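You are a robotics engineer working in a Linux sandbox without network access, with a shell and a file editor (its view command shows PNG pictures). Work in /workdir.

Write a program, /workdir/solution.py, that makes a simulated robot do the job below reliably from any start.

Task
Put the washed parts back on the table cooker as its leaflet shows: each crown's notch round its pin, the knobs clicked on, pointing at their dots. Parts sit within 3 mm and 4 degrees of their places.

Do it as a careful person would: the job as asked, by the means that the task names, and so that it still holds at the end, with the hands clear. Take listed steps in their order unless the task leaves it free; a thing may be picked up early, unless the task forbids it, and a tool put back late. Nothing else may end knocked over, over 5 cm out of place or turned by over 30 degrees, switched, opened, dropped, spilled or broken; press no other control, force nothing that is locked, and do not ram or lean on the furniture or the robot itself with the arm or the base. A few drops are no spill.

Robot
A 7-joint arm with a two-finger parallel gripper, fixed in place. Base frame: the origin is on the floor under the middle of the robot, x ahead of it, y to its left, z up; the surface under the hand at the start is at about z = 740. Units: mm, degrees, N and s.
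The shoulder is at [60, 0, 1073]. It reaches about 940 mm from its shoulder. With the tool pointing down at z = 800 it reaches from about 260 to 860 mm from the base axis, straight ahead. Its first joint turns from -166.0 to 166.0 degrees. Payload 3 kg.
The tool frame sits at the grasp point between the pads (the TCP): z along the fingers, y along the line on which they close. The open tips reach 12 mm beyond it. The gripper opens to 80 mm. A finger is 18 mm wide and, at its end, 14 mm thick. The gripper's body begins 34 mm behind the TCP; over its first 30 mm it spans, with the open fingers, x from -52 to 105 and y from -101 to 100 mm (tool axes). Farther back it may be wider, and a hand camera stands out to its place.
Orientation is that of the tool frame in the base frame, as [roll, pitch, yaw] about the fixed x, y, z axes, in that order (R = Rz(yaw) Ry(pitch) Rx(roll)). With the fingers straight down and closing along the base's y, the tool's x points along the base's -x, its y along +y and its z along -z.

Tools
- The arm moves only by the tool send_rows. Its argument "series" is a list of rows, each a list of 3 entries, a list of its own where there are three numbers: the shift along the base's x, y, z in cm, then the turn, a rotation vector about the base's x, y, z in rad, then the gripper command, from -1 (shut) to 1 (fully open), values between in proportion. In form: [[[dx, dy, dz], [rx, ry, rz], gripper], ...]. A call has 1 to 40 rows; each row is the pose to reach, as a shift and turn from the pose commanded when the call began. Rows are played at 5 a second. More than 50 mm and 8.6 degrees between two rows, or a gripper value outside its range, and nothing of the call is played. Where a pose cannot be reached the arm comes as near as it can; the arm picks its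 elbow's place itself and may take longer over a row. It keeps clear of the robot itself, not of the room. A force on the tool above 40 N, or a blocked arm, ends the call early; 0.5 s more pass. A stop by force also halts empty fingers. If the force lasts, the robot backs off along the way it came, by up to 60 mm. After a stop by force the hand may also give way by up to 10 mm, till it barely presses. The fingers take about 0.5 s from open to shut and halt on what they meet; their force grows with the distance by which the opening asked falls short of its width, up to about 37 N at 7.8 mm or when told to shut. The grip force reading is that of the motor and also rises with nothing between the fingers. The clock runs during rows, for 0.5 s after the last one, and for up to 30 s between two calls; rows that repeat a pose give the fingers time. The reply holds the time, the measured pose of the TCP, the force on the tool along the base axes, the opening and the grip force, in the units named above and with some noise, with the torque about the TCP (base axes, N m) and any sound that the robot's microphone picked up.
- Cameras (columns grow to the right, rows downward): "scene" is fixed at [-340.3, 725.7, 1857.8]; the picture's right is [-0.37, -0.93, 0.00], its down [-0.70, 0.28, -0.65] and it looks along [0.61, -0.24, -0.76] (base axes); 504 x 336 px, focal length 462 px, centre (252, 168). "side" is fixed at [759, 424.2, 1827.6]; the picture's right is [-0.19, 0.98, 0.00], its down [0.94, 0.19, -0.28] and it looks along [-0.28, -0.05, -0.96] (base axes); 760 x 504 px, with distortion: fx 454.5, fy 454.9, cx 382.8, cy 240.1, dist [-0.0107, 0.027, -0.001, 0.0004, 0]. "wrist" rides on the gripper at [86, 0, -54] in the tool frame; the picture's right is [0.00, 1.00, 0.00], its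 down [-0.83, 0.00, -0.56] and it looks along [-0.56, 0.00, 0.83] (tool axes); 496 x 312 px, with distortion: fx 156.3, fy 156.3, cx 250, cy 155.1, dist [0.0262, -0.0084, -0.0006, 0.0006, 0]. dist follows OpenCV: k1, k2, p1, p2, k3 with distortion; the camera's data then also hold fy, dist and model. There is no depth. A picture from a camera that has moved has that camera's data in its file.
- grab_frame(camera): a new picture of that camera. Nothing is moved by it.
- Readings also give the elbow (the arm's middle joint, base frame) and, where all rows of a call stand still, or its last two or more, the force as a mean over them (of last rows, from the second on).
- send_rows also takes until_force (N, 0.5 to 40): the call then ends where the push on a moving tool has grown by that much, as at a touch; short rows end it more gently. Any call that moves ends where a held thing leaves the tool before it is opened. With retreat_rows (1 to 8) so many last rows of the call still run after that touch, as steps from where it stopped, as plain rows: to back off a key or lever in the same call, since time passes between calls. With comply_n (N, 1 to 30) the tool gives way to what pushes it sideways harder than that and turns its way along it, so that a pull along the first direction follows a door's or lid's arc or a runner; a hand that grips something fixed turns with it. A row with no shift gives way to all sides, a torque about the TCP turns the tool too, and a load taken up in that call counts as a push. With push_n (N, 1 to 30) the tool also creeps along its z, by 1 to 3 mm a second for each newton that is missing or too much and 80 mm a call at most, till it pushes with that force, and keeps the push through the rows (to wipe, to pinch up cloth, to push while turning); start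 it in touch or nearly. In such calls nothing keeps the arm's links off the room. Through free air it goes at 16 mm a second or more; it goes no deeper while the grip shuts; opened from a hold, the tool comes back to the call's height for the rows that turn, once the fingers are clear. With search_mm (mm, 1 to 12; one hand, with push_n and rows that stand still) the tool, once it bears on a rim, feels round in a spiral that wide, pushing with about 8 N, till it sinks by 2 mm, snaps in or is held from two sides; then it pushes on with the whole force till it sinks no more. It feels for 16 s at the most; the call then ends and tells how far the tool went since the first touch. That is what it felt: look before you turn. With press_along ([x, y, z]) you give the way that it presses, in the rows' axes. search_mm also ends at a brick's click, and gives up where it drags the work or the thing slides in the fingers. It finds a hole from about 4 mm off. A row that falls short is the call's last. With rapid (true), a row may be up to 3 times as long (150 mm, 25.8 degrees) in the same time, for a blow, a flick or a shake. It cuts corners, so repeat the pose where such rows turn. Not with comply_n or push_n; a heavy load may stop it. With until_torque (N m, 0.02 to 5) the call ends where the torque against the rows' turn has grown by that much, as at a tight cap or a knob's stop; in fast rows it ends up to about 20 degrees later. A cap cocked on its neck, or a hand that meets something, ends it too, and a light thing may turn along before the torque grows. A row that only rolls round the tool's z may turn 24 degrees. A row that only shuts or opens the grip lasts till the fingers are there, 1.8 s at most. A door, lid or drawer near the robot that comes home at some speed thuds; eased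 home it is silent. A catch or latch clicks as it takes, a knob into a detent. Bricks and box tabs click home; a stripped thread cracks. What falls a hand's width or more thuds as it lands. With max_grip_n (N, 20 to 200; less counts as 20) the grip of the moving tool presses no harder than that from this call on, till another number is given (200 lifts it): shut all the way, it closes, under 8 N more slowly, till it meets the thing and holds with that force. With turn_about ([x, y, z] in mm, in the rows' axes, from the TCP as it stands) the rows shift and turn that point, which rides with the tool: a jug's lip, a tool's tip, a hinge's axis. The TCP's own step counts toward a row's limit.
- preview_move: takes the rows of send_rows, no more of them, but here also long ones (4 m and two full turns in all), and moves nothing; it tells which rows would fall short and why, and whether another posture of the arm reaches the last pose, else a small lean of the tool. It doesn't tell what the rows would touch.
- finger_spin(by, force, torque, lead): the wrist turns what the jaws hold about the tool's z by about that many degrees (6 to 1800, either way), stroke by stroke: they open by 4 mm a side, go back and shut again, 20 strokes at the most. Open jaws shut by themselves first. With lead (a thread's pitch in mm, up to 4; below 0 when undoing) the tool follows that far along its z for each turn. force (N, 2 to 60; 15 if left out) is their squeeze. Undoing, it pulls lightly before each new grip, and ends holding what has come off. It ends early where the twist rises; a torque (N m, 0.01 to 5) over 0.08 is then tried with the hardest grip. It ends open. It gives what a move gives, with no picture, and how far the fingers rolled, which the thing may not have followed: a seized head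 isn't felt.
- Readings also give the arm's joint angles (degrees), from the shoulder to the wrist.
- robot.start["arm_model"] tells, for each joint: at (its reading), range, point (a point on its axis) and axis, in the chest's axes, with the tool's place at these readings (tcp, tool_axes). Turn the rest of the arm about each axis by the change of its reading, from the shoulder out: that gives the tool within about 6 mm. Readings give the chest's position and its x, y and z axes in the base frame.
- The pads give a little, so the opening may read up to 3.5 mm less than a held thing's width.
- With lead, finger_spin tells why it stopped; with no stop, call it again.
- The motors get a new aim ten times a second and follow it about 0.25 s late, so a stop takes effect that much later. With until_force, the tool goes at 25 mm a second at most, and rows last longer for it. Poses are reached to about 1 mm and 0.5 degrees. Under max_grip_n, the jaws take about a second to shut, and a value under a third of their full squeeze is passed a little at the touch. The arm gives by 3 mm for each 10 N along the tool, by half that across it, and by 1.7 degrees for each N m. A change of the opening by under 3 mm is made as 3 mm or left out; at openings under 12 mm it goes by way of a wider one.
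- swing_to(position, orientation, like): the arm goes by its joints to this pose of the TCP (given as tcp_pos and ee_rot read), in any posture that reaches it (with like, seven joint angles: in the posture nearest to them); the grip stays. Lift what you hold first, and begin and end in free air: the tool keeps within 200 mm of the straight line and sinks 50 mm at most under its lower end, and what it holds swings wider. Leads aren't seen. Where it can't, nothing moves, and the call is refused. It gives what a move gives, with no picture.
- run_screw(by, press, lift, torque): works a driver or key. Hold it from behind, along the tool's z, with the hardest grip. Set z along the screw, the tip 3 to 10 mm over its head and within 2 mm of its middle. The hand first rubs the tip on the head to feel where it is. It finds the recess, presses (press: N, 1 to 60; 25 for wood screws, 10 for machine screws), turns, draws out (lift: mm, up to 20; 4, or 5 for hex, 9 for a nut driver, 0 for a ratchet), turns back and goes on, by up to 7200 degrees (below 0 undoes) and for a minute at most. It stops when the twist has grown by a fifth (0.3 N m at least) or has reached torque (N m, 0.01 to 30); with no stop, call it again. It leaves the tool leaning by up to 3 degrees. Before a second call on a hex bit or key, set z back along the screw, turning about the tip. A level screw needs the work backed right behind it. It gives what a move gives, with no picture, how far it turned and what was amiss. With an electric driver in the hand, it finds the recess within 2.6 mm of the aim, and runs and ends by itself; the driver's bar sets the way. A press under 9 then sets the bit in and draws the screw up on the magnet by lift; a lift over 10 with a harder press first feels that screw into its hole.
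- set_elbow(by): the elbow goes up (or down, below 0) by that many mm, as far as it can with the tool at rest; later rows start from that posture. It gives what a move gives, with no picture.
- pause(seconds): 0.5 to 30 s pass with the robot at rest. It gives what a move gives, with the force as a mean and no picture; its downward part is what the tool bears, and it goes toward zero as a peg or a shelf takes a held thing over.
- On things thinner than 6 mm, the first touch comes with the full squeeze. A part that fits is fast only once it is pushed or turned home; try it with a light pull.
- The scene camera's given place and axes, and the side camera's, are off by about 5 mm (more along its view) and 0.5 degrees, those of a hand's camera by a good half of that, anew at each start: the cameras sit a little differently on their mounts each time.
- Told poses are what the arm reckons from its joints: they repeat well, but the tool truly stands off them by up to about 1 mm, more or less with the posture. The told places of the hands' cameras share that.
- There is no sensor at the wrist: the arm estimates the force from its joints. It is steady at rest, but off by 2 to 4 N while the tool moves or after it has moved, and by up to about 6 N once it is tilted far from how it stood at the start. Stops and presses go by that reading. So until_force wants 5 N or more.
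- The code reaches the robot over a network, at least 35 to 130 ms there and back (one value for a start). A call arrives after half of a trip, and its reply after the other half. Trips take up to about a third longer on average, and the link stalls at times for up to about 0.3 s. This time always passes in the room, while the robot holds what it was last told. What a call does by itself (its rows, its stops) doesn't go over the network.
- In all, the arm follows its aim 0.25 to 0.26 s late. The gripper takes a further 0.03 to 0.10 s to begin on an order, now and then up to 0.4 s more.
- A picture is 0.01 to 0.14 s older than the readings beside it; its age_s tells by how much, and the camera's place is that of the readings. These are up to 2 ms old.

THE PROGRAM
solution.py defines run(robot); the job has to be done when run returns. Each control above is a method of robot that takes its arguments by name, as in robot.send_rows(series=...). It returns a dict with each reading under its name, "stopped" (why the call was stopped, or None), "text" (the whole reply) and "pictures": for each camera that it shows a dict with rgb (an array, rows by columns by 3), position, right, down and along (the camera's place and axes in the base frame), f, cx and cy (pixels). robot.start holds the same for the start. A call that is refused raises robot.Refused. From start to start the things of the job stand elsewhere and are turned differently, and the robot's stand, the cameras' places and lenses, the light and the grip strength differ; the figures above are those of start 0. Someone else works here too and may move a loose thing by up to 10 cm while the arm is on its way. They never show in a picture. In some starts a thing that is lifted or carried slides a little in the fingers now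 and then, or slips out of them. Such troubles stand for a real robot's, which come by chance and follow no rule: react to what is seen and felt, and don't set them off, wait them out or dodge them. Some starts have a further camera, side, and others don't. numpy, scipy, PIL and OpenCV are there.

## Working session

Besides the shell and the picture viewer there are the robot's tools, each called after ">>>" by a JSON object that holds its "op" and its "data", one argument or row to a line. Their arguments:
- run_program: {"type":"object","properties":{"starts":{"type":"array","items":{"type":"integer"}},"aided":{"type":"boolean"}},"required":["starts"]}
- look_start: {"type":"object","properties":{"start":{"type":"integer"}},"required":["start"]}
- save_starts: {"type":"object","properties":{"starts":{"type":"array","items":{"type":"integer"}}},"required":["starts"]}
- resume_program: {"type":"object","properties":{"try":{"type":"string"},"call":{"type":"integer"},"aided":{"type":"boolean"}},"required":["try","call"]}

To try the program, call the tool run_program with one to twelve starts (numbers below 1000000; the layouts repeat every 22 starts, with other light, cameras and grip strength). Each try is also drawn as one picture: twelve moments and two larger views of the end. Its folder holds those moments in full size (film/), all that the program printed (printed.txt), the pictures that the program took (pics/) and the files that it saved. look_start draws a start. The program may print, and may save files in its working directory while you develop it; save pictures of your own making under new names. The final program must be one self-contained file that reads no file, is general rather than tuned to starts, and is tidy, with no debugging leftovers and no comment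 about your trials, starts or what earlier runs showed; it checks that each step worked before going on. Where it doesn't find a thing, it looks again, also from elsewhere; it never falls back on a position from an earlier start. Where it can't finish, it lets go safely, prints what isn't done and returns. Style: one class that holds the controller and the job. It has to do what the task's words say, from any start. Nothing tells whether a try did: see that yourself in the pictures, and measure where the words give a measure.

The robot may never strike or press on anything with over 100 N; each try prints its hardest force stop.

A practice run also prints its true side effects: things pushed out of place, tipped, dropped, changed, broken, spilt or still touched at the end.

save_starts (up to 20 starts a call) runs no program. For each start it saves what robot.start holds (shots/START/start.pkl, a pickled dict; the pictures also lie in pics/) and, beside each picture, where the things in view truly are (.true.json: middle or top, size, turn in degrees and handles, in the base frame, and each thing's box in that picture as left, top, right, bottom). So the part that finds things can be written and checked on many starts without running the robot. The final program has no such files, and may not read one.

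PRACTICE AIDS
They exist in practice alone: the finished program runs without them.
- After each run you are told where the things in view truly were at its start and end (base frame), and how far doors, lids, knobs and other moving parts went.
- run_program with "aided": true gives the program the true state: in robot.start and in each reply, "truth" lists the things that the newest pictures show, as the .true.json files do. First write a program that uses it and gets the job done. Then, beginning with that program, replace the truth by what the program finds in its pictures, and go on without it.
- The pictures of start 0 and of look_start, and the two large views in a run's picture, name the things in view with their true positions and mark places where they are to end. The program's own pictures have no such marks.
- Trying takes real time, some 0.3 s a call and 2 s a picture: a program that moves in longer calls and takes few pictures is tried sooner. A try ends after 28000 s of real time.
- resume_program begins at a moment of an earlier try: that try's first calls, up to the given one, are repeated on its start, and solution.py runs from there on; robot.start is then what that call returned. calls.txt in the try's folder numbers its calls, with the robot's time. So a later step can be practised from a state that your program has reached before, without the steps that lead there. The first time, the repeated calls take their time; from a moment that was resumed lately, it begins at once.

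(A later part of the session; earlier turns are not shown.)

>>> {"op": "run_program", "data": {
  "starts": [236,237,238,239,240,241,242,243,244,245,246,247]
}}

```text
start 236: the program ran to its end; ended at 493 s after 249 calls; force stops 0; side effects: none; picture: runs/039_start236/film.png
truly, at the start (base frame, mm): large burner crown middle [254.0, 611.0, 752.0], turned -29.0 degrees; large burner cap middle [495.0, 312.0, 745.0], turned -72.0 degrees; pan support middle [360.0, 754.0, 762.0], turned -58.0 degrees; small burner crown middle [384.0, 434.0, 752.0], turned 102.0 degrees; small burner cap middle [263.0, 467.0, 745.0], turned 95.0 degrees; pan support middle [852.0, 338.0, 762.0], turned 173.0 degrees; coffee pot ring middle [692.0, 181.0, 746.0], turned 20.0 degrees; cooker knob middle [327.0, 513.0, 752.0], turned 66.0 degrees; cooker knob middle [581.0, 252.0, 752.0], turned -99.0 degrees; drain stopper middle [100.0, 709.0, 752.0], turned 135.0 degrees
truly, at the end (base frame, mm): large burner crown middle [518.0, 595.0, 815.0], turned -45.0 degrees; large burner cap middle [517.0, 595.0, 827.0], turned -76.0 degrees; pan support middle [518.0, 595.0, 824.0], turned -45.0 degrees; small burner crown middle [659.0, 454.0, 815.0], turned -45.0 degrees; small burner cap middle [659.0, 455.0, 827.0], turned 95.0 degrees; pan support middle [659.0, 454.0, 824.0], turned 135.0 degrees; coffee pot ring middle [659.0, 454.0, 846.0], turned 15.0 degrees; cooker knob middle [473.0, 473.0, 814.0], turned -45.0 degrees; cooker knob middle [537.0, 409.0, 814.0], turned -45.0 degrees; table cooker middle [577.0, 513.0, 780.0], turned -45.0 degrees; cooker leaflet middle [795.0, 728.0, 873.0], turned -47.0 degrees; glass peg middle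 [199.0, 800.0, 801.0], turned 135.0 degrees; glass peg middle [231.0, 832.0, 801.0], turned 135.0 degrees; glass peg middle [168.0, 769.0, 801.0], turned 135.0 degrees; divider middle [262.0, 863.0, 800.0], turned -45.0 degrees; divider middle [294.0, 895.0, 800.0], turned -45.0 degrees
large cap: it slipped in the fingers
All parts are in their places.

start 237: the program ran to its end; ended at 732 s after 309 calls; force stops 0; side effects: none; picture: runs/039_start237/film.png
truly, at the start (base frame, mm): large burner crown middle [267.0, 609.0, 752.0], turned -102.0 degrees; large burner cap middle [561.0, 161.0, 745.0], turned -111.0 degrees; pan support middle [408.0, 737.0, 762.0], turned -146.0 degrees; small burner crown middle [474.0, 282.0, 752.0], turned -126.0 degrees; small burner cap middle [276.0, 462.0, 745.0], turned -140.0 degrees; pan support middle [863.0, 274.0, 762.0], turned 126.0 degrees; coffee pot ring middle [695.0, 65.0, 746.0], turned 47.0 degrees; cooker knob middle [400.0, 322.0, 752.0], turned -156.0 degrees; cooker knob middle [740.0, 216.0, 752.0], turned -156.0 degrees
truly, at the end (base frame, mm): large burner crown middle [518.0, 525.0, 815.0], turned -45.0 degrees; large burner cap middle [518.0, 526.0, 827.0], turned -108.0 degrees; pan support middle [518.0, 525.0, 824.0], turned -135.0 degrees; small burner crown middle [659.0, 383.0, 815.0], turned -45.0 degrees; small burner cap middle [659.0, 383.0, 827.0], turned -145.0 degrees; pan support middle [660.0, 384.0, 824.0], turned 135.0 degrees; coffee pot ring middle [660.0, 384.0, 846.0], turned 15.0 degrees; cooker knob middle [473.0, 402.0, 814.0], turned -45.0 degrees; cooker knob middle [537.0, 339.0, 814.0], turned -45.0 degrees; table cooker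 middle [577.0, 443.0, 780.0], turned -45.0 degrees; cooker leaflet middle [833.0, 618.0, 873.0], turned -45.0 degrees; glass peg middle [199.0, 730.0, 801.0], turned 135.0 degrees; glass peg middle [231.0, 762.0, 801.0], turned 135.0 degrees; glass peg middle [168.0, 698.0, 801.0], turned 135.0 degrees; divider middle [262.0, 792.0, 800.0], turned -45.0 degrees; divider middle [294.0, 824.0, 800.0], turned -45.0 degrees
small crown: it slipped in the fingers
small cap: it slipped in the fingers
coffee pot ring: it slipped in the fingers
All parts are in their places.

start 238: the program ran to its end; ended at 541 s after 260 calls; force stops 0; side effects: none; picture: runs/039_start238/film.png
truly, at the start (base frame, mm): large burner crown middle [317.0, 382.0, 752.0], turned 121.0 degrees; large burner cap middle [822.0, 53.0, 745.0], turned 97.0 degrees; pan support middle [434.0, 529.0, 762.0], turned -166.0 degrees; small burner crown middle [479.0, 183.0, 752.0], turned 67.0 degrees; small burner cap middle [356.0, 283.0, 745.0], turned 151.0 degrees; pan support middle [929.0, 136.0, 762.0], turned 135.0 degrees; coffee pot ring middle [730.0, -44.0, 746.0], turned 139.0 degrees; cooker knob middle [438.0, 260.0, 752.0], turned -137.0 degrees; cooker knob middle [588.0, 63.0, 752.0], turned -13.0 degrees; table cooker middle [648.0, 301.0, 780.0], turned -45.0 degrees
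truly, at the end (base frame, mm): large burner crown middle [589.0, 383.0, 815.0], turned -45.0 degrees; large burner cap middle [588.0, 383.0, 827.0], turned 48.0 degrees; pan support middle [589.0, 384.0, 824.0], turned -135.0 degrees; small burner crown middle [730.0, 242.0, 815.0], turned -45.0 degrees; small burner cap middle [730.0, 242.0, 827.0], turned 151.0 degrees; pan support middle [731.0, 242.0, 824.0], turned 135.0 degrees; coffee pot ring middle [730.0, 242.0, 846.0], turned 135.0 degrees; cooker knob middle [544.0, 261.0, 814.0], turned -45.0 degrees; cooker knob middle [607.0, 197.0, 814.0], turned -45.0 degrees; table cooker middle [648.0, 301.0, 780.0], turned -45.0 degrees; cooker leaflet middle [785.0, 576.0, 873.0], turned -41.0 degrees; glass peg middle [270.0, 588.0, 801.0], turned 135.0 degrees; glass peg middle [302.0, 620.0, 801.0], turned 135.0 degrees; glass peg middle [238.0, 556.0, 801.0], turned 135.0 degrees; divider middle [333.0, 651.0, 800.0], turned -45.0 degrees; divider middle [365.0, 683.0, 800.0], turned -45.0 degrees
large cap: it isn't where it was
All parts are in their places.

start 239: the program ran to its end; ended at 425 s after 218 calls; force stops 0; side effects: none; picture: runs/039_start239/film.png
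truly, at the start (base frame, mm): large burner crown middle [628.0, 317.0, 752.0], turned 135.0 degrees; large burner cap middle [563.0, -102.0, 745.0], turned 71.0 degrees; pan support middle [793.0, 248.0, 762.0], turned -3.0 degrees; small burner crown middle [600.0, 77.0, 752.0], turned 90.0 degrees; small burner cap middle [573.0, 164.0, 745.0], turned 99.0 degrees; pan support middle [838.0, -356.0, 762.0], turned -96.0 degrees; coffee pot ring middle [588.0, -347.0, 746.0], turned -124.0 degrees; cooker knob middle [595.0, -12.0, 752.0], turned -5.0 degrees; cooker knob middle [554.0, -197.0, 752.0], turned -74.0 degrees; glass peg middle [662.0, 425.0, 801.0], turned 90.0 degrees; drain stopper middle [572.0, 430.0, 752.0], turned 90.0 degrees; glass peg middle [707.0, 425.0, 801.0], turned 90.0 degrees
truly, at the end (base frame, mm): large burner crown middle [787.0, 55.0, 815.0], turned -90.0 degrees; large burner cap middle [788.0, 56.0, 827.0], turned 70.0 degrees; pan support middle [788.0, 55.0, 824.0], turned 0.0 degrees; small burner crown middle [788.0, -145.0, 815.0], turned -90.0 degrees; small burner cap middle [788.0, -145.0, 827.0], turned 99.0 degrees; pan support middle [787.0, -145.0, 824.0], turned -90.0 degrees; coffee pot ring middle [788.0, -145.0, 846.0], turned -150.0 degrees; cooker knob middle [669.0, 0.0, 814.0], turned -90.0 degrees; cooker knob middle [669.0, -90.0, 814.0], turned -90.0 degrees; table cooker middle [771.0, -45.0, 780.0], turned -90.0 degrees; cooker leaflet middle [1040.0, -19.0, 873.0], turned -96.0 degrees; glass peg middle [707.0, 425.0, 801.0], turned 90.0 degrees; glass peg middle [752.0, 425.0, 801.0], turned 90.0 degrees; glass peg middle [662.0, 425.0, 801.0], turned 90.0 degrees; divider middle [796.0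, 425.0, 800.0], turned -90.0 degrees; divider middle [841.0, 425.0, 800.0], turned -90.0 degrees
All parts are in their places.

start 240: the program ran to its end; ended at 454 s after 226 calls; force stops 0; side effects: none; picture: runs/039_start240/film.png
truly, at the start (base frame, mm): large burner crown middle [209.0, 565.0, 752.0], turned 103.0 degrees; large burner cap middle [500.0, 170.0, 745.0], turned -119.0 degrees; pan support middle [291.0, 678.0, 762.0], turned -137.0 degrees; small burner crown middle [374.0, 296.0, 752.0], turned 177.0 degrees; small burner cap middle [193.0, 433.0, 745.0], turned 144.0 degrees; pan support middle [858.0, 348.0, 762.0], turned 52.0 degrees; coffee pot ring middle [721.0, 236.0, 746.0], turned -169.0 degrees; cooker knob middle [243.0, 373.0, 752.0], turned 96.0 degrees; cooker knob middle [613.0, 117.0, 752.0], turned 114.0 degrees; glass peg middle [97.0, 698.0, 801.0], turned 135.0 degrees; glass peg middle [129.0, 730.0, 801.0], turned 135.0 degrees; drain stopper middle [30.0, 638.0, 752.0], turned 135.0 degrees; glass peg middle [161.0, 762.0, 801.0], turned 135.0 degrees; divider middle [191.0, 792.0, 800.0], turned -45.0 degrees; peg block middle [161.0, 762.0, 753.0], turned -45.0 degrees; peg tip middle [-34.0, 701.0, 750.0], turned 135.0 degrees
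truly, at the end (base frame, mm): large burner crown middle [447.0, 525.0, 815.0], turned -45.0 degrees; large burner cap middle [447.0, 525.0, 827.0], turned -119.0 degrees; pan support middle [447.0, 525.0, 824.0], turned -135.0 degrees; small burner crown middle [589.0, 384.0, 815.0], turned -45.0 degrees; small burner cap middle [589.0, 383.0, 827.0], turned 144.0 degrees; pan support middle [588.0, 383.0, 824.0], turned 45.0 degrees; coffee pot ring middle [589.0, 383.0, 846.0], turned -105.0 degrees; cooker knob middle [402.0, 402.0, 814.0], turned -45.0 degrees; cooker knob middle [466.0, 339.0, 814.0], turned -45.0 degrees; table cooker middle [506.0, 443.0, 780.0], turned -45.0 degrees; cooker leaflet middle [635.0, 688.0, 873.0], turned -47.0 degrees; glass peg middle [129.0, 730.0, 801.0], turned 135.0 degrees; glass peg middle [161.0, 762.0, 801.0], turned 135.0 degrees; glass peg middle [97.0, 698.0, 801.0], turned 135.0 degrees; divider middle [191.0, 792.0, 800.0], turned -45.0 degrees; divider middle [223.0, 824.0, 800.0], turned -45.0 degrees
All parts are in their places.

start 241: the program ran to its end; ended at 456 s after 236 calls; force stops 0; side effects: none; picture: runs/039_start241/film.png
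truly, at the start (base frame, mm): large burner crown middle [191.0, 497.0, 752.0], turned -24.0 degrees; large burner cap middle [332.0, 156.0, 745.0], turned 138.0 degrees; pan support middle [355.0, 728.0, 762.0], turned 132.0 degrees; small burner crown middle [293.0, 242.0, 752.0], turned -17.0 degrees; small burner cap middle [90.0, 397.0, 745.0], turned 138.0 degrees; pan support middle [790.0, 266.0, 762.0], turned 62.0 degrees; coffee pot ring middle [565.0, 86.0, 746.0], turned 81.0 degrees; cooker knob middle [210.0, 318.0, 752.0], turned 170.0 degrees; cooker knob middle [428.0, 70.0, 752.0], turned 139.0 degrees; table cooker middle [436.0, 372.0, 780.0], turned -45.0 degrees; cooker leaflet middle [629.0, 559.0, 873.0], turned -49.0 degrees
truly, at the end (base frame, mm): large burner crown middle [376.0, 454.0, 815.0], turned -45.0 degrees; large burner cap middle [377.0, 454.0, 827.0], turned 138.0 degrees; pan support middle [376.0, 454.0, 824.0], turned 135.0 degrees; small burner crown middle [518.0, 313.0, 815.0], turned -45.0 degrees; small burner cap middle [518.0, 313.0, 827.0], turned 140.0 degrees; pan support middle [518.0, 313.0, 824.0], turned 45.0 degrees; coffee pot ring middle [518.0, 312.0, 846.0], turned 135.0 degrees; cooker knob middle [332.0, 332.0, 814.0], turned -45.0 degrees; cooker knob middle [395.0, 268.0, 814.0], turned -45.0 degrees; table cooker middle [436.0, 372.0, 780.0], turned -45.0 degrees; cooker leaflet middle [629.0, 559.0, 873.0], turned -49.0 degrees; glass peg middle [58.0, 659.0, 801.0], turned 135.0 degrees; glass peg middle [90.0, 691.0, 801.0], turned 135.0 degrees; glass peg middle [26.0, 627.0, 801.0], turned 135.0 degrees; divider middle [121.0, 722.0, 800.0], turned -45.0 degrees; divider middle [153.0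, 754.0, 800.0], turned -45.0 degrees
small cap: it isn't where it was
All parts are in their places.

start 242: the program ran to its end; ended at 450 s after 234 calls; force stops 0; side effects: none; picture: runs/039_start242/film.png
truly, at the start (base frame, mm): large burner crown middle [268.0, 581.0, 752.0], turned -44.0 degrees; large burner cap middle [481.0, 241.0, 745.0], turned -13.0 degrees; pan support middle [432.0, 749.0, 762.0], turned -126.0 degrees; small burner crown middle [406.0, 319.0, 752.0], turned -169.0 degrees; small burner cap middle [262.0, 434.0, 745.0], turned 140.0 degrees; pan support middle [829.0, 251.0, 762.0], turned 138.0 degrees; coffee pot ring middle [708.0, 131.0, 746.0], turned 119.0 degrees; cooker knob middle [333.0, 411.0, 752.0], turned -162.0 degrees; cooker knob middle [567.0, 190.0, 752.0], turned -164.0 degrees; table cooker middle [577.0, 443.0, 780.0], turned -45.0 degrees
truly, at the end (base frame, mm): large burner crown middle [517.0, 524.0, 815.0], turned -45.0 degrees; large burner cap middle [517.0, 524.0, 827.0], turned -13.0 degrees; pan support middle [518.0, 524.0, 824.0], turned -135.0 degrees; small burner crown middle [659.0, 383.0, 815.0], turned -45.0 degrees; small burner cap middle [659.0, 383.0, 827.0], turned 140.0 degrees; pan support middle [659.0, 383.0, 824.0], turned 135.0 degrees; coffee pot ring middle [659.0, 384.0, 846.0], turned 75.0 degrees; cooker knob middle [473.0, 402.0, 814.0], turned -45.0 degrees; cooker knob middle [537.0, 339.0, 814.0], turned -45.0 degrees; table cooker middle [577.0, 443.0, 780.0], turned -45.0 degrees; cooker leaflet middle [821.0, 630.0, 873.0], turned -47.0 degrees; glass peg middle [199.0, 730.0, 801.0], turned 135.0 degrees; glass peg middle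 [231.0, 762.0, 801.0], turned 135.0 degrees; glass peg middle [168.0, 698.0, 801.0], turned 135.0 degrees; divider middle [262.0, 792.0, 800.0], turned -45.0 degrees; divider middle [294.0, 824.0, 800.0], turned -45.0 degrees
All parts are in their places.

start 243: the program ran to its end; ended at 485 s after 240 calls; force stops 0; side effects: none; picture: runs/039_start243/film.png
truly, at the start (base frame, mm): large burner crown middle [342.0, 477.0, 752.0], turned -31.0 degrees; large burner cap middle [586.0, 238.0, 745.0], turned 55.0 degrees; pan support middle [470.0, 648.0, 762.0], turned 168.0 degrees; small burner crown middle [505.0, 283.0, 752.0], turned 179.0 degrees; small burner cap middle [391.0, 399.0, 745.0], turned -114.0 degrees; pan support middle [912.0, 229.0, 762.0], turned -46.0 degrees; coffee pot ring middle [794.0, 68.0, 746.0], turned -74.0 degrees; cooker knob middle [454.0, 357.0, 752.0], turned 56.0 degrees; cooker knob middle [655.0, 145.0, 752.0], turned -171.0 degrees; glass peg middle [274.0, 663.0, 801.0], turned 135.0 degrees; glass peg middle [305.0, 694.0, 801.0], turned 135.0 degrees; drain stopper middle [206.0, 602.0, 752.0], turned 135.0 degrees; glass peg middle [337.0, 726.0, 801.0], turned 135.0 degrees; table cooker middle [683.0, 407.0, 780.0], turned -45.0 degrees; divider middle [368.0, 757.0, 800.0], turned -45.0 degrees; peg block middle [337.0, 726.0, 753.0], turned -45.0 degrees
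truly, at the end (base frame, mm): large burner crown middle [623.0, 489.0, 815.0], turned -45.0 degrees; large burner cap middle [624.0, 489.0, 827.0], turned 55.0 degrees; pan support middle [624.0, 489.0, 824.0], turned 135.0 degrees; small burner crown middle [766.0, 348.0, 815.0], turned -45.0 degrees; small burner cap middle [766.0, 348.0, 827.0], turned -114.0 degrees; pan support middle [765.0, 347.0, 824.0], turned 45.0 degrees; coffee pot ring middle [766.0, 348.0, 846.0], turned -105.0 degrees; cooker knob middle [579.0, 367.0, 814.0], turned -45.0 degrees; cooker knob middle [643.0, 303.0, 814.0], turned -45.0 degrees; table cooker middle [683.0, 407.0, 780.0], turned -45.0 degrees; cooker leaflet middle [848.0, 651.0, 873.0], turned -40.0 degrees; glass peg middle [305.0, 694.0, 801.0], turned 135.0 degrees; glass peg middle [337.0, 726.0, 801.0], turned 135.0 degrees; glass peg middle [274.0, 663.0, 801.0], turned 135.0 degrees; divider middle [368.0, 757.0, 800.0], turned -45.0 degrees; divider middle [400.0, 789.0, 800.0], turned -45.0 degrees
All parts are in their places.

start 244: the program ran to its end; ended at 653 s after 296 calls; force stops 0; side effects: none; picture: runs/039_start244/film.png
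truly, at the start (base frame, mm): large burner crown middle [183.0, 592.0, 752.0], turned 59.0 degrees; large burner cap middle [503.0, 307.0, 745.0], turned -107.0 degrees; pan support middle [283.0, 683.0, 762.0], turned -46.0 degrees; small burner crown middle [433.0, 372.0, 752.0], turned -92.0 degrees; small burner cap middle [271.0, 498.0, 745.0], turned -120.0 degrees; pan support middle [882.0, 339.0, 762.0], turned -72.0 degrees; coffee pot ring middle [718.0, 218.0, 746.0], turned 91.0 degrees; cooker knob middle [403.0, 453.0, 752.0], turned 41.0 degrees; cooker knob middle [569.0, 194.0, 752.0], turned -46.0 degrees; table cooker middle [577.0, 513.0, 780.0], turned -45.0 degrees
truly, at the end (base frame, mm): large burner crown middle [518.0, 596.0, 815.0], turned -45.0 degrees; large burner cap middle [518.0, 596.0, 827.0], turned -106.0 degrees; pan support middle [518.0, 596.0, 824.0], turned -45.0 degrees; small burner crown middle [660.0, 454.0, 815.0], turned -45.0 degrees; small burner cap middle [660.0, 454.0, 827.0], turned -113.0 degrees; pan support middle [659.0, 455.0, 824.0], turned -45.0 degrees; coffee pot ring middle [660.0, 454.0, 846.0], turned 16.0 degrees; cooker knob middle [473.0, 473.0, 814.0], turned -44.0 degrees; cooker knob middle [537.0, 409.0, 814.0], turned -44.0 degrees; table cooker middle [577.0, 513.0, 780.0], turned -45.0 degrees; cooker leaflet middle [758.0, 749.0, 873.0], turned -44.0 degrees; glass peg middle [199.0, 800.0, 801.0], turned 135.0 degrees; glass peg middle [231.0, 832.0, 801.0], turned 135.0 degrees; glass peg middle [168.0, 769.0, 801.0], turned 135.0 degrees; divider middle [262.0, 863.0, 800.0], turned -45.0 degrees; divider middle [294.0, 895.0, 800.0], turned -45.0 degrees
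small cap: it slipped in the fingers
left pan support: it slipped in the fingers
All parts are in their places.

start 245: the program ran to its end; ended at 388 s after 213 calls; force stops 0; side effects: none; picture: runs/039_start245/film.png
truly, at the start (base frame, mm): large burner crown middle [162.0, 565.0, 752.0], turned -43.0 degrees; large burner cap middle [452.0, 195.0, 745.0], turned 119.0 degrees; pan support middle [366.0, 688.0, 762.0], turned 161.0 degrees; small burner crown middle [376.0, 259.0, 752.0], turned 37.0 degrees; small burner cap middle [260.0, 353.0, 745.0], turned -19.0 degrees; pan support middle [819.0, 199.0, 762.0], turned -71.0 degrees; coffee pot ring middle [644.0, 36.0, 746.0], turned -41.0 degrees; cooker knob middle [369.0, 344.0, 752.0], turned 127.0 degrees; cooker knob middle [561.0, 141.0, 752.0], turned 136.0 degrees; table cooker middle [542.0, 407.0, 780.0], turned -45.0 degrees
truly, at the end (base frame, mm): large burner crown middle [483.0, 489.0, 815.0], turned -45.0 degrees; large burner cap middle [482.0, 490.0, 827.0], turned 119.0 degrees; pan support middle [482.0, 489.0, 824.0], turned 135.0 degrees; small burner crown middle [624.0, 348.0, 815.0], turned -45.0 degrees; small burner cap middle [624.0, 348.0, 827.0], turned -20.0 degrees; pan support middle [623.0, 348.0, 824.0], turned -45.0 degrees; coffee pot ring middle [624.0, 348.0, 846.0], turned -45.0 degrees; cooker knob middle [438.0, 367.0, 814.0], turned -45.0 degrees; cooker knob middle [501.0, 303.0, 814.0], turned -45.0 degrees; table cooker middle [542.0, 407.0, 780.0], turned -45.0 degrees; cooker leaflet middle [799.0, 574.0, 873.0], turned -43.0 degrees; glass peg middle [164.0, 694.0, 801.0], turned 135.0 degrees; glass peg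 middle [196.0, 726.0, 801.0], turned 135.0 degrees; glass peg middle [132.0, 663.0, 801.0], turned 135.0 degrees; divider middle [227.0, 757.0, 800.0], turned -45.0 degrees; divider middle [259.0, 789.0, 800.0], turned -45.0 degrees
All parts are in their places.

start 246: the program ran to its end; ended at 385 s after 208 calls; force stops 0; side effects: none; picture: runs/039_start246/film.png
truly, at the start (base frame, mm): large burner crown middle [201.0, 555.0, 752.0], turned 174.0 degrees; large burner cap middle [491.0, 154.0, 745.0], turned -110.0 degrees; pan support middle [391.0, 667.0, 762.0], turned 47.0 degrees; small burner crown middle [377.0, 280.0, 752.0], turned -43.0 degrees; small burner cap middle [318.0, 546.0, 745.0], turned 62.0 degrees; pan support middle [776.0, 210.0, 762.0], turned -25.0 degrees; coffee pot ring middle [676.0, -3.0, 746.0], turned -34.0 degrees; cooker knob middle [336.0, 330.0, 752.0], turned -59.0 degrees; cooker knob middle [545.0, 88.0, 752.0], turned -145.0 degrees; table cooker middle [542.0, 407.0, 780.0], turned -45.0 degrees
truly, at the end (base frame, mm): large burner crown middle [482.0, 490.0, 815.0], turned -45.0 degrees; large burner cap middle [483.0, 490.0, 827.0], turned -109.0 degrees; pan support middle [483.0, 489.0, 824.0], turned 45.0 degrees; small burner crown middle [624.0, 348.0, 815.0], turned -45.0 degrees; small burner cap middle [624.0, 348.0, 827.0], turned 62.0 degrees; pan support middle [624.0, 349.0, 824.0], turned -45.0 degrees; coffee pot ring middle [624.0, 348.0, 846.0], turned 15.0 degrees; cooker knob middle [438.0, 367.0, 814.0], turned -45.0 degrees; cooker knob middle [501.0, 303.0, 814.0], turned -45.0 degrees; table cooker middle [542.0, 407.0, 780.0], turned -45.0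 degrees; cooker leaflet middle [748.0, 624.0, 873.0], turned -45.0 degrees; glass peg middle [164.0, 694.0, 801.0], turned 135.0 degrees; glass peg middle [196.0, 726.0, 801.0], turned 135.0 degrees; glass peg middle [132.0, 663.0, 801.0], turned 135.0 degrees; divider middle [227.0, 757.0, 800.0], turned -45.0 degrees; divider middle [259.0, 789.0, 800.0], turned -45.0 degrees
All parts are in their places.

start 247: the program ran to its end; ended at 394 s after 206 calls; force stops 0; side effects: none; picture: runs/039_start247/film.png
truly, at the start (base frame, mm): large burner crown middle [570.0, 204.0, 752.0], turned -163.0 degrees; large burner cap middle [570.0, -226.0, 745.0], turned -75.0 degrees; pan support middle [791.0, 184.0, 762.0], turned 21.0 degrees; small burner crown middle [576.0, -127.0, 752.0], turned -124.0 degrees; small burner cap middle [560.0, 33.0, 745.0], turned 10.0 degrees; pan support middle [741.0, -449.0, 762.0], turned -171.0 degrees; coffee pot ring middle [575.0, -425.0, 746.0], turned 12.0 degrees; cooker knob middle [575.0, -55.0, 752.0], turned -112.0 degrees; cooker knob middle [543.0, -308.0, 752.0], turned -43.0 degrees; drain stopper middle [572.0, 330.0, 752.0], turned 90.0 degrees; glass peg middle [662.0, 325.0, 801.0], turned 90.0 degrees; peg tip middle [572.0, 420.0, 750.0], turned 90.0 degrees; glass peg middle [707.0, 325.0, 801.0], turned 90.0 degrees; peg tip middle [628.0, 420.0, 750.0], turned 90.0 degrees; glass peg middle [752.0, 325.0, 801.0], turned 90.0 degrees; peg tip middle [684.0, 420.0, 750.0], turned 90.0 degrees
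truly, at the end (base frame, mm): large burner crown middle [788.0, -45.0, 815.0], turned -90.0 degrees; large burner cap middle [788.0, -45.0, 827.0], turned -75.0 degrees; pan support middle [787.0, -45.0, 824.0], turned 0.0 degrees; small burner crown middle [787.0, -245.0, 815.0], turned -90.0 degrees; small burner cap middle [788.0, -245.0, 827.0], turned 10.0 degrees; pan support middle [788.0, -245.0, 824.0], turned 180.0 degrees; coffee pot ring middle [787.0, -245.0, 846.0], turned -30.0 degrees; cooker knob middle [669.0, -100.0, 814.0], turned -90.0 degrees; cooker knob middle [669.0, -190.0, 814.0], turned -90.0 degrees; table cooker middle [771.0, -145.0, 780.0], turned -90.0 degrees; cooker leaflet middle [1041.0, -78.0, 873.0], turned -88.0 degrees; glass peg middle [707.0, 325.0, 801.0], turned 90.0 degrees; glass peg middle [752.0, 325.0, 801.0], turned 90.0 degrees; glass peg middle [662.0, 325.0, 801.0], turned 90.0 degrees; divider middle [796.0, 325.0, 800.0], turned -90.0 degrees; divider middle [841.0, 325.0, 800.0], turned -90.0 degrees
All parts are in their places.
```

```bash
cd /workdir; ls; cat dev/build.sh; wc -l src/*.py; cat src/a_core.py
```

```text
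dev
pics
runs
shots
solution.py
src
src_v1
src_v2
src_v3
start0
v
#!/bin/bash
cd /workdir; cat src/a_core.py src/b_shapes.py src/c_job.py > dev/sol.py
if [ "$1" = final ]; then cp dev/sol.py solution.py; else cat dev/sol.py dev/hooks.py $1 > solution.py; fi
python3 -c "import solution" && wc -l solution.py
  414 src/a_core.py
  247 src/b_shapes.py
  774 src/c_job.py
 1435 total
"""Puts the washed parts back on the table cooker, in the order of its leaflet.

Things are found by their round edges and measured by laying models of their edges on the hand
camera's pictures. Poses are 4 x 4 matrices in the base frame, in mm and degrees.
"""
from contextlib import suppress
from functools import lru_cache
from itertools import product
from types import SimpleNamespace

import cv2
import numpy as np
from scipy.ndimage import maximum_filter, shift
from scipy.spatial import ConvexHull
from scipy.spatial.transform import Rotation

# ---------------------------------------------------------------- poses

UP = np.array([0.0, 0.0, 1.0])
inverse = np.linalg.inv


def frame(x=0.0, y=0.0, z=0.0, yaw=0.0, pitch=0.0, roll=0.0):
    pose = np.eye(4)
    pose[:3, :3] = Rotation.from_euler("xyz", [roll, pitch, yaw], degrees=True).as_matrix()
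    pose[:3, 3] = x, y, z
    return pose


def twist(step):
    """The pose given by a shift and a rotation vector."""
    pose = np.eye(4)
    pose[:3, :3] = cv2.Rodrigues(np.radians(step[3:6]))[0]
    pose[:3, 3] = step[:3]
    return pose


def untwist(pose):
    return np.r_[pose[:3, 3], Rotation.from_matrix(pose[:3, :3]).as_rotvec(degrees=True)]


def carry(pose, points):
    return points @ pose[:3, :3].T + pose[:3, 3]


def raised(pose, by):
    return frame(z=by) @ pose


def at_height(pose, z):
    return raised(pose, z - pose[2, 3])


def withdrawn(tool, by):
    """A tool pose moved as nearly upwards as the plane of its pads allows."""
    return frame(*by * unit(UP - tool[2, 1] * tool[:3, 1])) @ tool


def apart(a, b):
    return np.linalg.norm(a[:3, 3] - b[:3, 3])


def unit(vectors):
    return vectors / (np.linalg.norm(vectors, axis=-1, keepdims=True) + 1e-9)


def dot(a, b):
    return (a * b).sum(-1, keepdims=True)


def wrap(angle, period=360.0):
    return (angle + period / 2) % period - period / 2


def yaw_of(pose):
    return np.degrees(np.arctan2(pose[..., 1, 0] - pose[..., 0, 1], pose[..., 0, 0] + pose[..., 1, 1]))


def tilt_of(pose):
    return np.degrees(np.arccos(np.clip(pose[2, 2], -1, 1)))


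# ---------------------------------------------------------------- solids and their edges

OUTLINE, PAINT, CREASE, SLIT = range(4)
"""Edge kinds: a dark thing's outline, paint that is dark on the left, any step, a fine dark line."""


def tube(inner, outer, low, high, x=0.0, y=0.0):
    return SimpleNamespace(round=True, at=frame(x, y), inner=inner, outer=outer, low=low, high=high)


def block(xs, ys, zs, yaw=0.0):
    return SimpleNamespace(round=False, at=frame(yaw=yaw), box=np.array([xs, ys, zs], float).T)


def circle(kind, radius, z, x=0.0, y=0.0, spacing=2.0):
    """Rows of point, direction and kind along a level circle."""
    angle = np.linspace(0, 2 * np.pi, max(12, int(2 * np.pi * radius / spacing)), endpoint=False)
    cos, sin, one = np.cos(angle), np.sin(angle), np.ones_like(angle)
    return np.c_[x + radius * cos, y + radius * sin, z * one, -sin, cos, 0 * one, kind * one]


def path(kind, *corners, at=np.eye(4), spacing=2.0):
    """Rows of point, direction and kind along straight stretches from corner to corner."""
    corners, rows = carry(at, np.array(corners, float)), []
    for a, b in zip(corners, corners[1:]):
        count = max(1, int(np.linalg.norm(b - a) / spacing))
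        rows += [np.r_[a + (b - a) * (k + 0.5) / count, unit(b - a), kind] for k in range(count)]
    return np.array(rows)


def outlines(solids, spacing=2.0):
    edges = []
    for s in solids:
        if s.round:
            edges += [circle(OUTLINE, r, z, *s.at[:2, 3], spacing)
                      for r in (s.inner, s.outer) if r for z in (s.low, s.high)]
            continue
        (x0, y0, z0), (x1, y1, z1) = s.box
        lap = [(x0, y0), (x1, y0), (x1, y1), (x0, y1), (x0, y0)]
        edges += [path(OUTLINE, *[(*c, z) for c in lap], at=s.at, spacing=spacing) for z in (z0, z1)]
        edges += [path(OUTLINE, (*c, z0), (*c, z1), at=s.at, spacing=spacing) for c in lap[1:]]
    return edges


def blocked(solids, eye, points, reach=1.0, margin=0.0):
    """Which rays from the eye meet a solid within `reach` times the way to their point."""
    hit = np.zeros(len(points), bool)
    for s in solids:
        origin = (eye - s.at[:3, 3]) @ s.at[:3, :3]
        way = (points - eye) @ s.at[:3, :3]
        way[np.abs(way) < 1e-9] = 1e-9
        if s.round:
            ends = (np.array([[s.low - margin], [s.high + margin]]) - origin[2]) / way[:, 2]
            near, far = np.maximum(ends.min(0), 0), np.minimum(ends.max(0), reach)
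            closest = np.clip(-(way[:, :2] @ origin[:2]) / (way[:, :2] ** 2).sum(1), near, far)
            r = np.linalg.norm(origin[:2] + np.array([closest, near, far])[..., None] * way[:, :2], axis=2)
            hit |= (near < far) & (r[0] < s.outer + margin) & (r[1:].max(0) > s.inner - margin)
        else:
            ends = (s.box + [[-margin], [margin]] - origin)[:, None] / way
            hit |= np.maximum(ends.min(0).max(1), 0) < np.minimum(ends.max(0).min(1), reach)
    return hit


def distance(solids, points):
    """The least distance from the points to the solids; below zero where one is inside."""
    least = np.inf
    for s in solids if len(points) else ():
        p = (points - s.at[:3, 3]) @ s.at[:3, :3]
        if s.round:
            r = np.hypot(p[:, 0], p[:, 1])
            beyond = np.c_[np.maximum(r - s.outer, (s.inner or -np.inf) - r),
                           np.maximum(p[:, 2] - s.high, s.low - p[:, 2])]
        else:
            beyond = np.maximum(p - s.box[1], s.box[0] - p)
        least = min(least, (np.linalg.norm(np.maximum(beyond, 0), axis=1) + np.minimum(beyond.max(1), 0)).min())
    return least


def clearance(shape, pose, things, enough=25.0):
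    """How far a shape at a pose stays from the things, each a shape and its pose."""
    least = enough
    for other, other_pose in things:
        between = inverse(other_pose) @ pose
        for a, b, carrier in ((shape, other, between), (other, shape, inverse(between))):
            points = carry(carrier, a.wire)
            near = np.all((points > b.bounds[0] - enough) & (points < b.bounds[1] + enough), axis=1)
            least = min(least, distance(b.solids, points[near]))
    return least


def lowest(shape, poses):
    return (poses[..., 2, :3] @ shape.hull.T).min(-1) + poses[..., 2, 3]


def middle_of(shape, pose):
    return frame(*carry(pose, shape.bounds.mean(0)))


def spun(shape, pose, **angles):
    """A pose turned about the shape's middle, round the base frame's axes."""
    middle = middle_of(shape, pose)
    return middle @ frame(**angles) @ inverse(middle) @ pose


def set_down(shape, attitude):
    """The pose in which a shape, turned to an attitude, stands on the origin."""
    return frame(*-middle_of(shape, attitude)[:2, 3], -lowest(shape, attitude)) @ attitude


# ---------------------------------------------------------------- pictures


def make_view(picture):
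    """A picture with its lens, its camera's pose and its brightness gradient."""
    rgb = np.asarray(picture["rgb"], np.float32)
    grey = cv2.GaussianBlur(rgb.mean(2), (0, 0), 0.6)
    level = cv2.GaussianBlur(grey, (0, 0), 8) + 30
    slope = np.dstack([cv2.Scharr(grey, cv2.CV_32F, *d) / (32 * level) for d in ((1, 0), (0, 1))])
    camera = np.eye(4)
    camera[:3, :3] = Rotation.from_matrix(np.array([picture[k] for k in ("right", "down", "along")]).T).as_matrix()
    camera[:3, 3] = picture["position"]
    return SimpleNamespace(
        rgb=rgb, grey=grey, slope=slope, camera=camera, screens=[],
        grain=max(0.012, 2.5 * np.percentile(np.linalg.norm(slope, axis=2), 30)),
        focal=np.array([picture["f"], picture.get("fy", picture["f"])]),
        centre=np.array([picture["cx"], picture["cy"]]), dist=picture.get("dist", np.zeros(5)))


def project(view, pose, points):
    """The pixels of points given in the frame `pose`; what is behind the camera lands far outside."""
    points = carry(inverse(view.camera) @ pose, points)
    flat = np.clip(points[..., :2] / np.maximum(points[..., 2:], 1e-3), -2.5, 2.5)
    x, y = flat[..., 0], flat[..., 1]
    k1, k2, p1, p2, k3 = view.dist
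    r2 = np.minimum(x * x + y * y, 4.0)
    bulge = 1 + r2 * (k1 + r2 * (k2 + r2 * k3))
    bent = np.stack([x * bulge + 2 * p1 * x * y + p2 * (r2 + 2 * x * x),
                     y * bulge + 2 * p2 * x * y + p1 * (r2 + 2 * y * y)], -1)
    return bent * view.focal + view.centre


def inside(view, pixels, border=3):
    return np.all((pixels > border) & (pixels < np.array(view.grey.shape[::-1]) - 1 - border), -1)


def sample(image, pixels):
    return cv2.remap(image, pixels.astype(np.float32), None, cv2.INTER_LINEAR)


def visible_edges(shape, pose, view, screens):
    """The shape's edge points that show in a view, with the picture's normal from dark to light."""
    eye = (inverse(pose) @ view.camera)[:3, 3]
    points, ways, kinds = shape.edges[:, :3], shape.edges[:, 3:6], shape.edges[:, 6]
    left = np.cross(ways, unit(points - eye))
    keep = (np.linalg.norm(left, axis=1) > 0.3) & inside(view, project(view, pose, points))
    keep &= (kinds != SLIT) | (np.linalg.norm(eye) < 180)
    points, ways, kinds, left = points[keep], ways[keep], kinds[keep], unit(left[keep])
    on_left = blocked(shape.solids, eye, points + 0.15 * left, 9.0)
    on_right = blocked(shape.solids, eye, points - 0.15 * left, 9.0)
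    keep = np.where(kinds == OUTLINE, on_left != on_right, ~blocked(shape.solids, eye, points, 1.0, -0.3))
    for screen, screen_pose in view.screens + screens:
        back = inverse(screen_pose)
        keep &= ~blocked(screen.solids, (back @ view.camera)[:3, 3], carry(back @ pose, points), 1.0, 0.7)
    side = np.where((kinds == OUTLINE) & on_right, -1.0, 1.0)[keep]
    points, ways = points[keep], ways[keep]
    pixels = project(view, pose, points)
    along = unit(project(view, pose, points + 0.1 * ways) - pixels)
    return SimpleNamespace(points=points, kinds=kinds[keep], pixels=pixels,
                           normals=along[:, ::-1] * [-1, 1] * side[:, None])


def edge_strength(view, edges, pixels):
    """The slope across and along each edge point at each of its candidate pixels, in grains."""
    if not len(pixels):
        return np.zeros((2, *pixels.shape[:2]))
    normals, kinds = edges.normals[:, None], edges.kinds[:, None]
    slope = sample(view.slope, pixels)
    across = slope[..., 0] * normals[..., 0] + slope[..., 1] * normals[..., 1]
    along = slope[..., 0] * normals[..., 1] - slope[..., 1] * normals[..., 0]
    strength = np.where(kinds == CREASE, np.abs(across), across)
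    slits = edges.kinds == SLIT
    if slits.any():
        n = normals[slits]
        rise, fall = ((sample(view.slope, pixels[slits] + s * n) * s * n).sum(-1) for s in (1, -1))
        strength[slits] = (rise + fall) / 2 - np.abs(rise - fall) / 4
    return strength / view.grain, np.abs(along) / view.grain


def belief(strength):
    """From 0 to 1: how surely a slope of so many grains is an edge."""
    return np.maximum(strength, 0) ** 2 / (strength ** 2 + 1.5)


def edge_offsets(view, edges, reach):
    """Per edge point, the way in pixels along its normal to the picture's edge, and a weight."""
    steps = np.arange(-reach - 0.5, reach + 0.6, 0.5)
    strength, askew = edge_strength(view, edges, edges.pixels[:, None] + steps[:, None] * edges.normals[:, None])
    middle = strength[:, 1:-1]
    peak = (middle >= strength[:, :-2]) & (middle > strength[:, 2:])
    clear = np.maximum(middle - askew[:, 1:-1], 0) * peak
    best = np.argmax(np.sqrt(clear) * np.exp(-0.7 * (steps[1:-1] / reach) ** 2), axis=1)
    rows = np.arange(len(best))
    before, at, after = strength[rows[:, None], np.clip(best[:, None] + [-1, 1, 3], 0, len(steps) - 1)].T
    between = np.clip(0.5 * (before - after) / np.minimum(before - 2 * at + after, -1e-6), -0.5, 0.5)
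    return steps[best + 1] + between, belief(clear[rows, best])


def align(shape, views, screens, poses_for, spread, reaches=(5, 3.5, 2.5, 1.5, 1.5)):
    """Finds the unknowns that lay a shape's edges on those in the views.

    `poses_for(unknowns)` gives the shape's pose for each view, and `spread` tells how far each
    unknown may be from zero. Returns the unknowns and each edge point's agreement from 0 to 1.
    """
    spread = np.maximum(spread, 1e-3)
    x = np.zeros(len(spread))

    def misses(unknowns):
        return np.concatenate([((project(view, pose, e.points) - e.pixels) * e.normals).sum(1) - offsets
                               for view, pose, e, (offsets, _) in zip(views, poses_for(unknowns), seen, found)])

    for reach in reaches:
        seen = [visible_edges(shape, pose, view, screens) for view, pose in zip(views, poses_for(x))]
        found = [edge_offsets(view, edges, reach) for view, edges in zip(views, seen)]
        trust = np.concatenate([weights for _, weights in found])
        miss = misses(x)
        rate = np.array([(misses(x + 0.01 * d) - miss) / 0.01 for d in np.eye(len(x))]).T
        step = np.zeros(len(x))
        for width in reach * np.array([0.8, 0.6, 0.45, 0.3, 0.3]):
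            weighted = rate.T * trust / (1 + ((miss + rate @ step) / width) ** 2) ** 2
            step = -np.linalg.solve(weighted @ rate + np.diag(spread ** -2), weighted @ miss + x / spread ** 2)
        x = x + step
    return x, trust * np.exp(-((miss + rate @ step) / 0.9) ** 2)


def best_match(shape, poses, shifts, views, screens):
    """Of all the poses, each moved by each of the shifts, the one whose edges show best."""
    totals, counts = np.zeros((len(poses), len(shifts))), np.zeros((len(poses), 1))
    for k, pose in enumerate(poses):
        for view in views:
            edges = visible_edges(shape, pose, view, screens)
            pixels = project(view, pose, edges.points[:, None] + shifts @ pose[:3, :3])
            strength, askew = edge_strength(view, edges, pixels)
            totals[k] += belief(strength - askew).sum(0)
            counts[k] += len(pixels)
    merit = totals - 0.5 * counts * (totals / np.maximum(counts, 1)).max()
    k, j = np.unravel_index(merit.argmax(), merit.shape)
    return frame(*shifts[j]) @ poses[k]


def lattice(xs=(0,), ys=(0,), zs=(0,)):
    return np.stack(np.meshgrid(xs, ys, zs), -1).reshape(-1, 3)


def circle_votes(view, area, span, cell, circles):
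    """Over a level area: how well circles (radius, height, which side is dark) show round each spot."""
    xs, ys = np.meshgrid(*(np.arange(-half, half + cell, cell) for half in span))
    votes = np.zeros(xs.shape)
    for z in {z for _, z, _ in circles}:
        pixels = project(view, area, np.dstack([xs, ys, np.full(xs.shape, z)])).astype(np.float32)
        slope = sample(view.slope, pixels)
        way = np.arctan2(*((slope * np.gradient(pixels, axis=axis)).sum(-1) for axis in (0, 1)))
        sure = (belief(np.linalg.norm(slope, axis=2) / view.grain) * inside(view, pixels)).astype(np.float32)
        for radius, _, dark in (c for c in circles if c[1] == z):
            steps = cell * np.arange(-int(radius / cell) - 1, int(radius / cell) + 2)
            spoke = steps + 1j * steps[:, None]
            rim = np.maximum(1 - np.abs(np.abs(spoke) - radius) / cell, 0)
            for turns, share in ((1, 0.5 * dark), (2, 0.5)) if dark else ((2, 1.0),):
                for wave in (np.cos, np.sin):
                    kernel = share * rim * wave(turns * np.angle(spoke)) / rim.sum()
                    votes += cv2.filter2D(sure * wave(turns * way), -1, kernel, borderType=cv2.BORDER_CONSTANT)
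    return votes / len(circles)


def peaks(votes, span, cell, count):
    """The strongest spots of a map of votes, each as its row and column and its x and y."""
    rows, columns = np.nonzero(votes == maximum_filter(votes, int(30 / cell) | 1))
    best = np.argsort(-votes[rows, columns])[:count]
    return [((r, c), c * cell - span[0], r * cell - span[1]) for r, c in zip(rows[best], columns[best])]


def edge_distances(view):
    """Each pixel's distance from an edge across each of 16 directions: any edge, then one that brightens that way."""
    size, way = np.linalg.norm(view.slope, axis=2), unit(view.slope)
    pixels = np.dstack(np.meshgrid(*map(np.arange, size.shape[::-1])))
    ridge = (size > 1.5 * view.grain) & (size >= np.maximum(sample(size, pixels + way), sample(size, pixels - way)))
    distances = [cv2.distanceTransform(np.uint8(~ridge | (way @ (np.cos(angle), np.sin(angle)) < 0.9)), cv2.DIST_L2, 3)
                 for angle in np.arange(16) * np.pi / 8]
    return np.r_[np.minimum(distances, np.roll(distances, 8, 0)), distances]


def circle_search(views, circles, spots, heights):
    """Poses over the spots, at any tilt and between two heights, in which the circles show; the best come first.

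    A pose for each spot is improved by random steps, while the edges that count have to lie ever nearer.
    """
    chance, distances = np.random.default_rng(0), [edge_distances(view) for view in views]
    radii, levels, dark = np.array(circles).T[..., None]
    angles = np.radians(np.arange(0, 360, 30) + 11 * np.arange(len(circles))[:, None])
    hoops = np.dstack(np.broadcast_arrays(radii * np.cos(angles), radii * np.sin(angles), levels))

    def merit(steps):
        turns = Rotation.from_rotvec(steps[:, 3:], degrees=True).as_matrix()
        points, total = hoops @ turns.transpose(0, 2, 1)[:, None] + steps[:, None, None, :3], 0
        for view, nearness in zip(views, maps):
            pixels = project(view, np.eye(4), points)
            normals = (np.roll(pixels, 1, 2) - np.roll(pixels, -1, 2))[..., ::-1] * (1, -1)
            normals *= np.sign(dot(normals, pixels - np.roll(pixels, 6, 2))) * np.sign(dark + 0.5)[..., None]
            ways = np.rint(np.arctan2(normals[..., 1], normals[..., 0]) * 8 / np.pi).astype(int) % 16 + 16 * (dark != 0)
            seen = inside(view, pixels)
            columns, rows = np.moveaxis(np.rint(pixels * seen[..., None]).astype(int), -1, 0)
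            total += np.where(seen, nearness[ways, rows, columns], 0.1).mean((1, 2))
        return total

    def drawn():
        places = chance.uniform((-6, -6, heights[0]), (6, 6, heights[1]), spots.shape) + spots * (1, 1, 0)
        return np.c_[places, chance.normal(size=spots.shape) * (28, 28, 0)]

    def nudged():
        return steps + chance.normal(size=steps.shape) * width * (0.8, 0.8, 1, 2, 2, 0)

    steps = drawn()
    for width, propose, tries in ((4, drawn, 240), (4, nudged, 60), (2.8, nudged, 60), (1.6, nudged, 100)):
        maps = [np.array([near - 0.7 * cv2.blur(near, (25, 25)) for near in np.exp(-(each / width) ** 2)])
                for each in distances]
        best = merit(steps)
        for _ in range(tries):
            tried = propose()
            value = merit(tried)
            steps, best = np.where((value > best)[:, None], tried, steps), np.maximum(value, best)
        steps = steps[np.argsort(-best)[:400]]
    return [twist(step) for k, step in enumerate(steps)
            if np.all(np.linalg.norm(steps[:k, :3] - step[:3], axis=1) > 12)]
```

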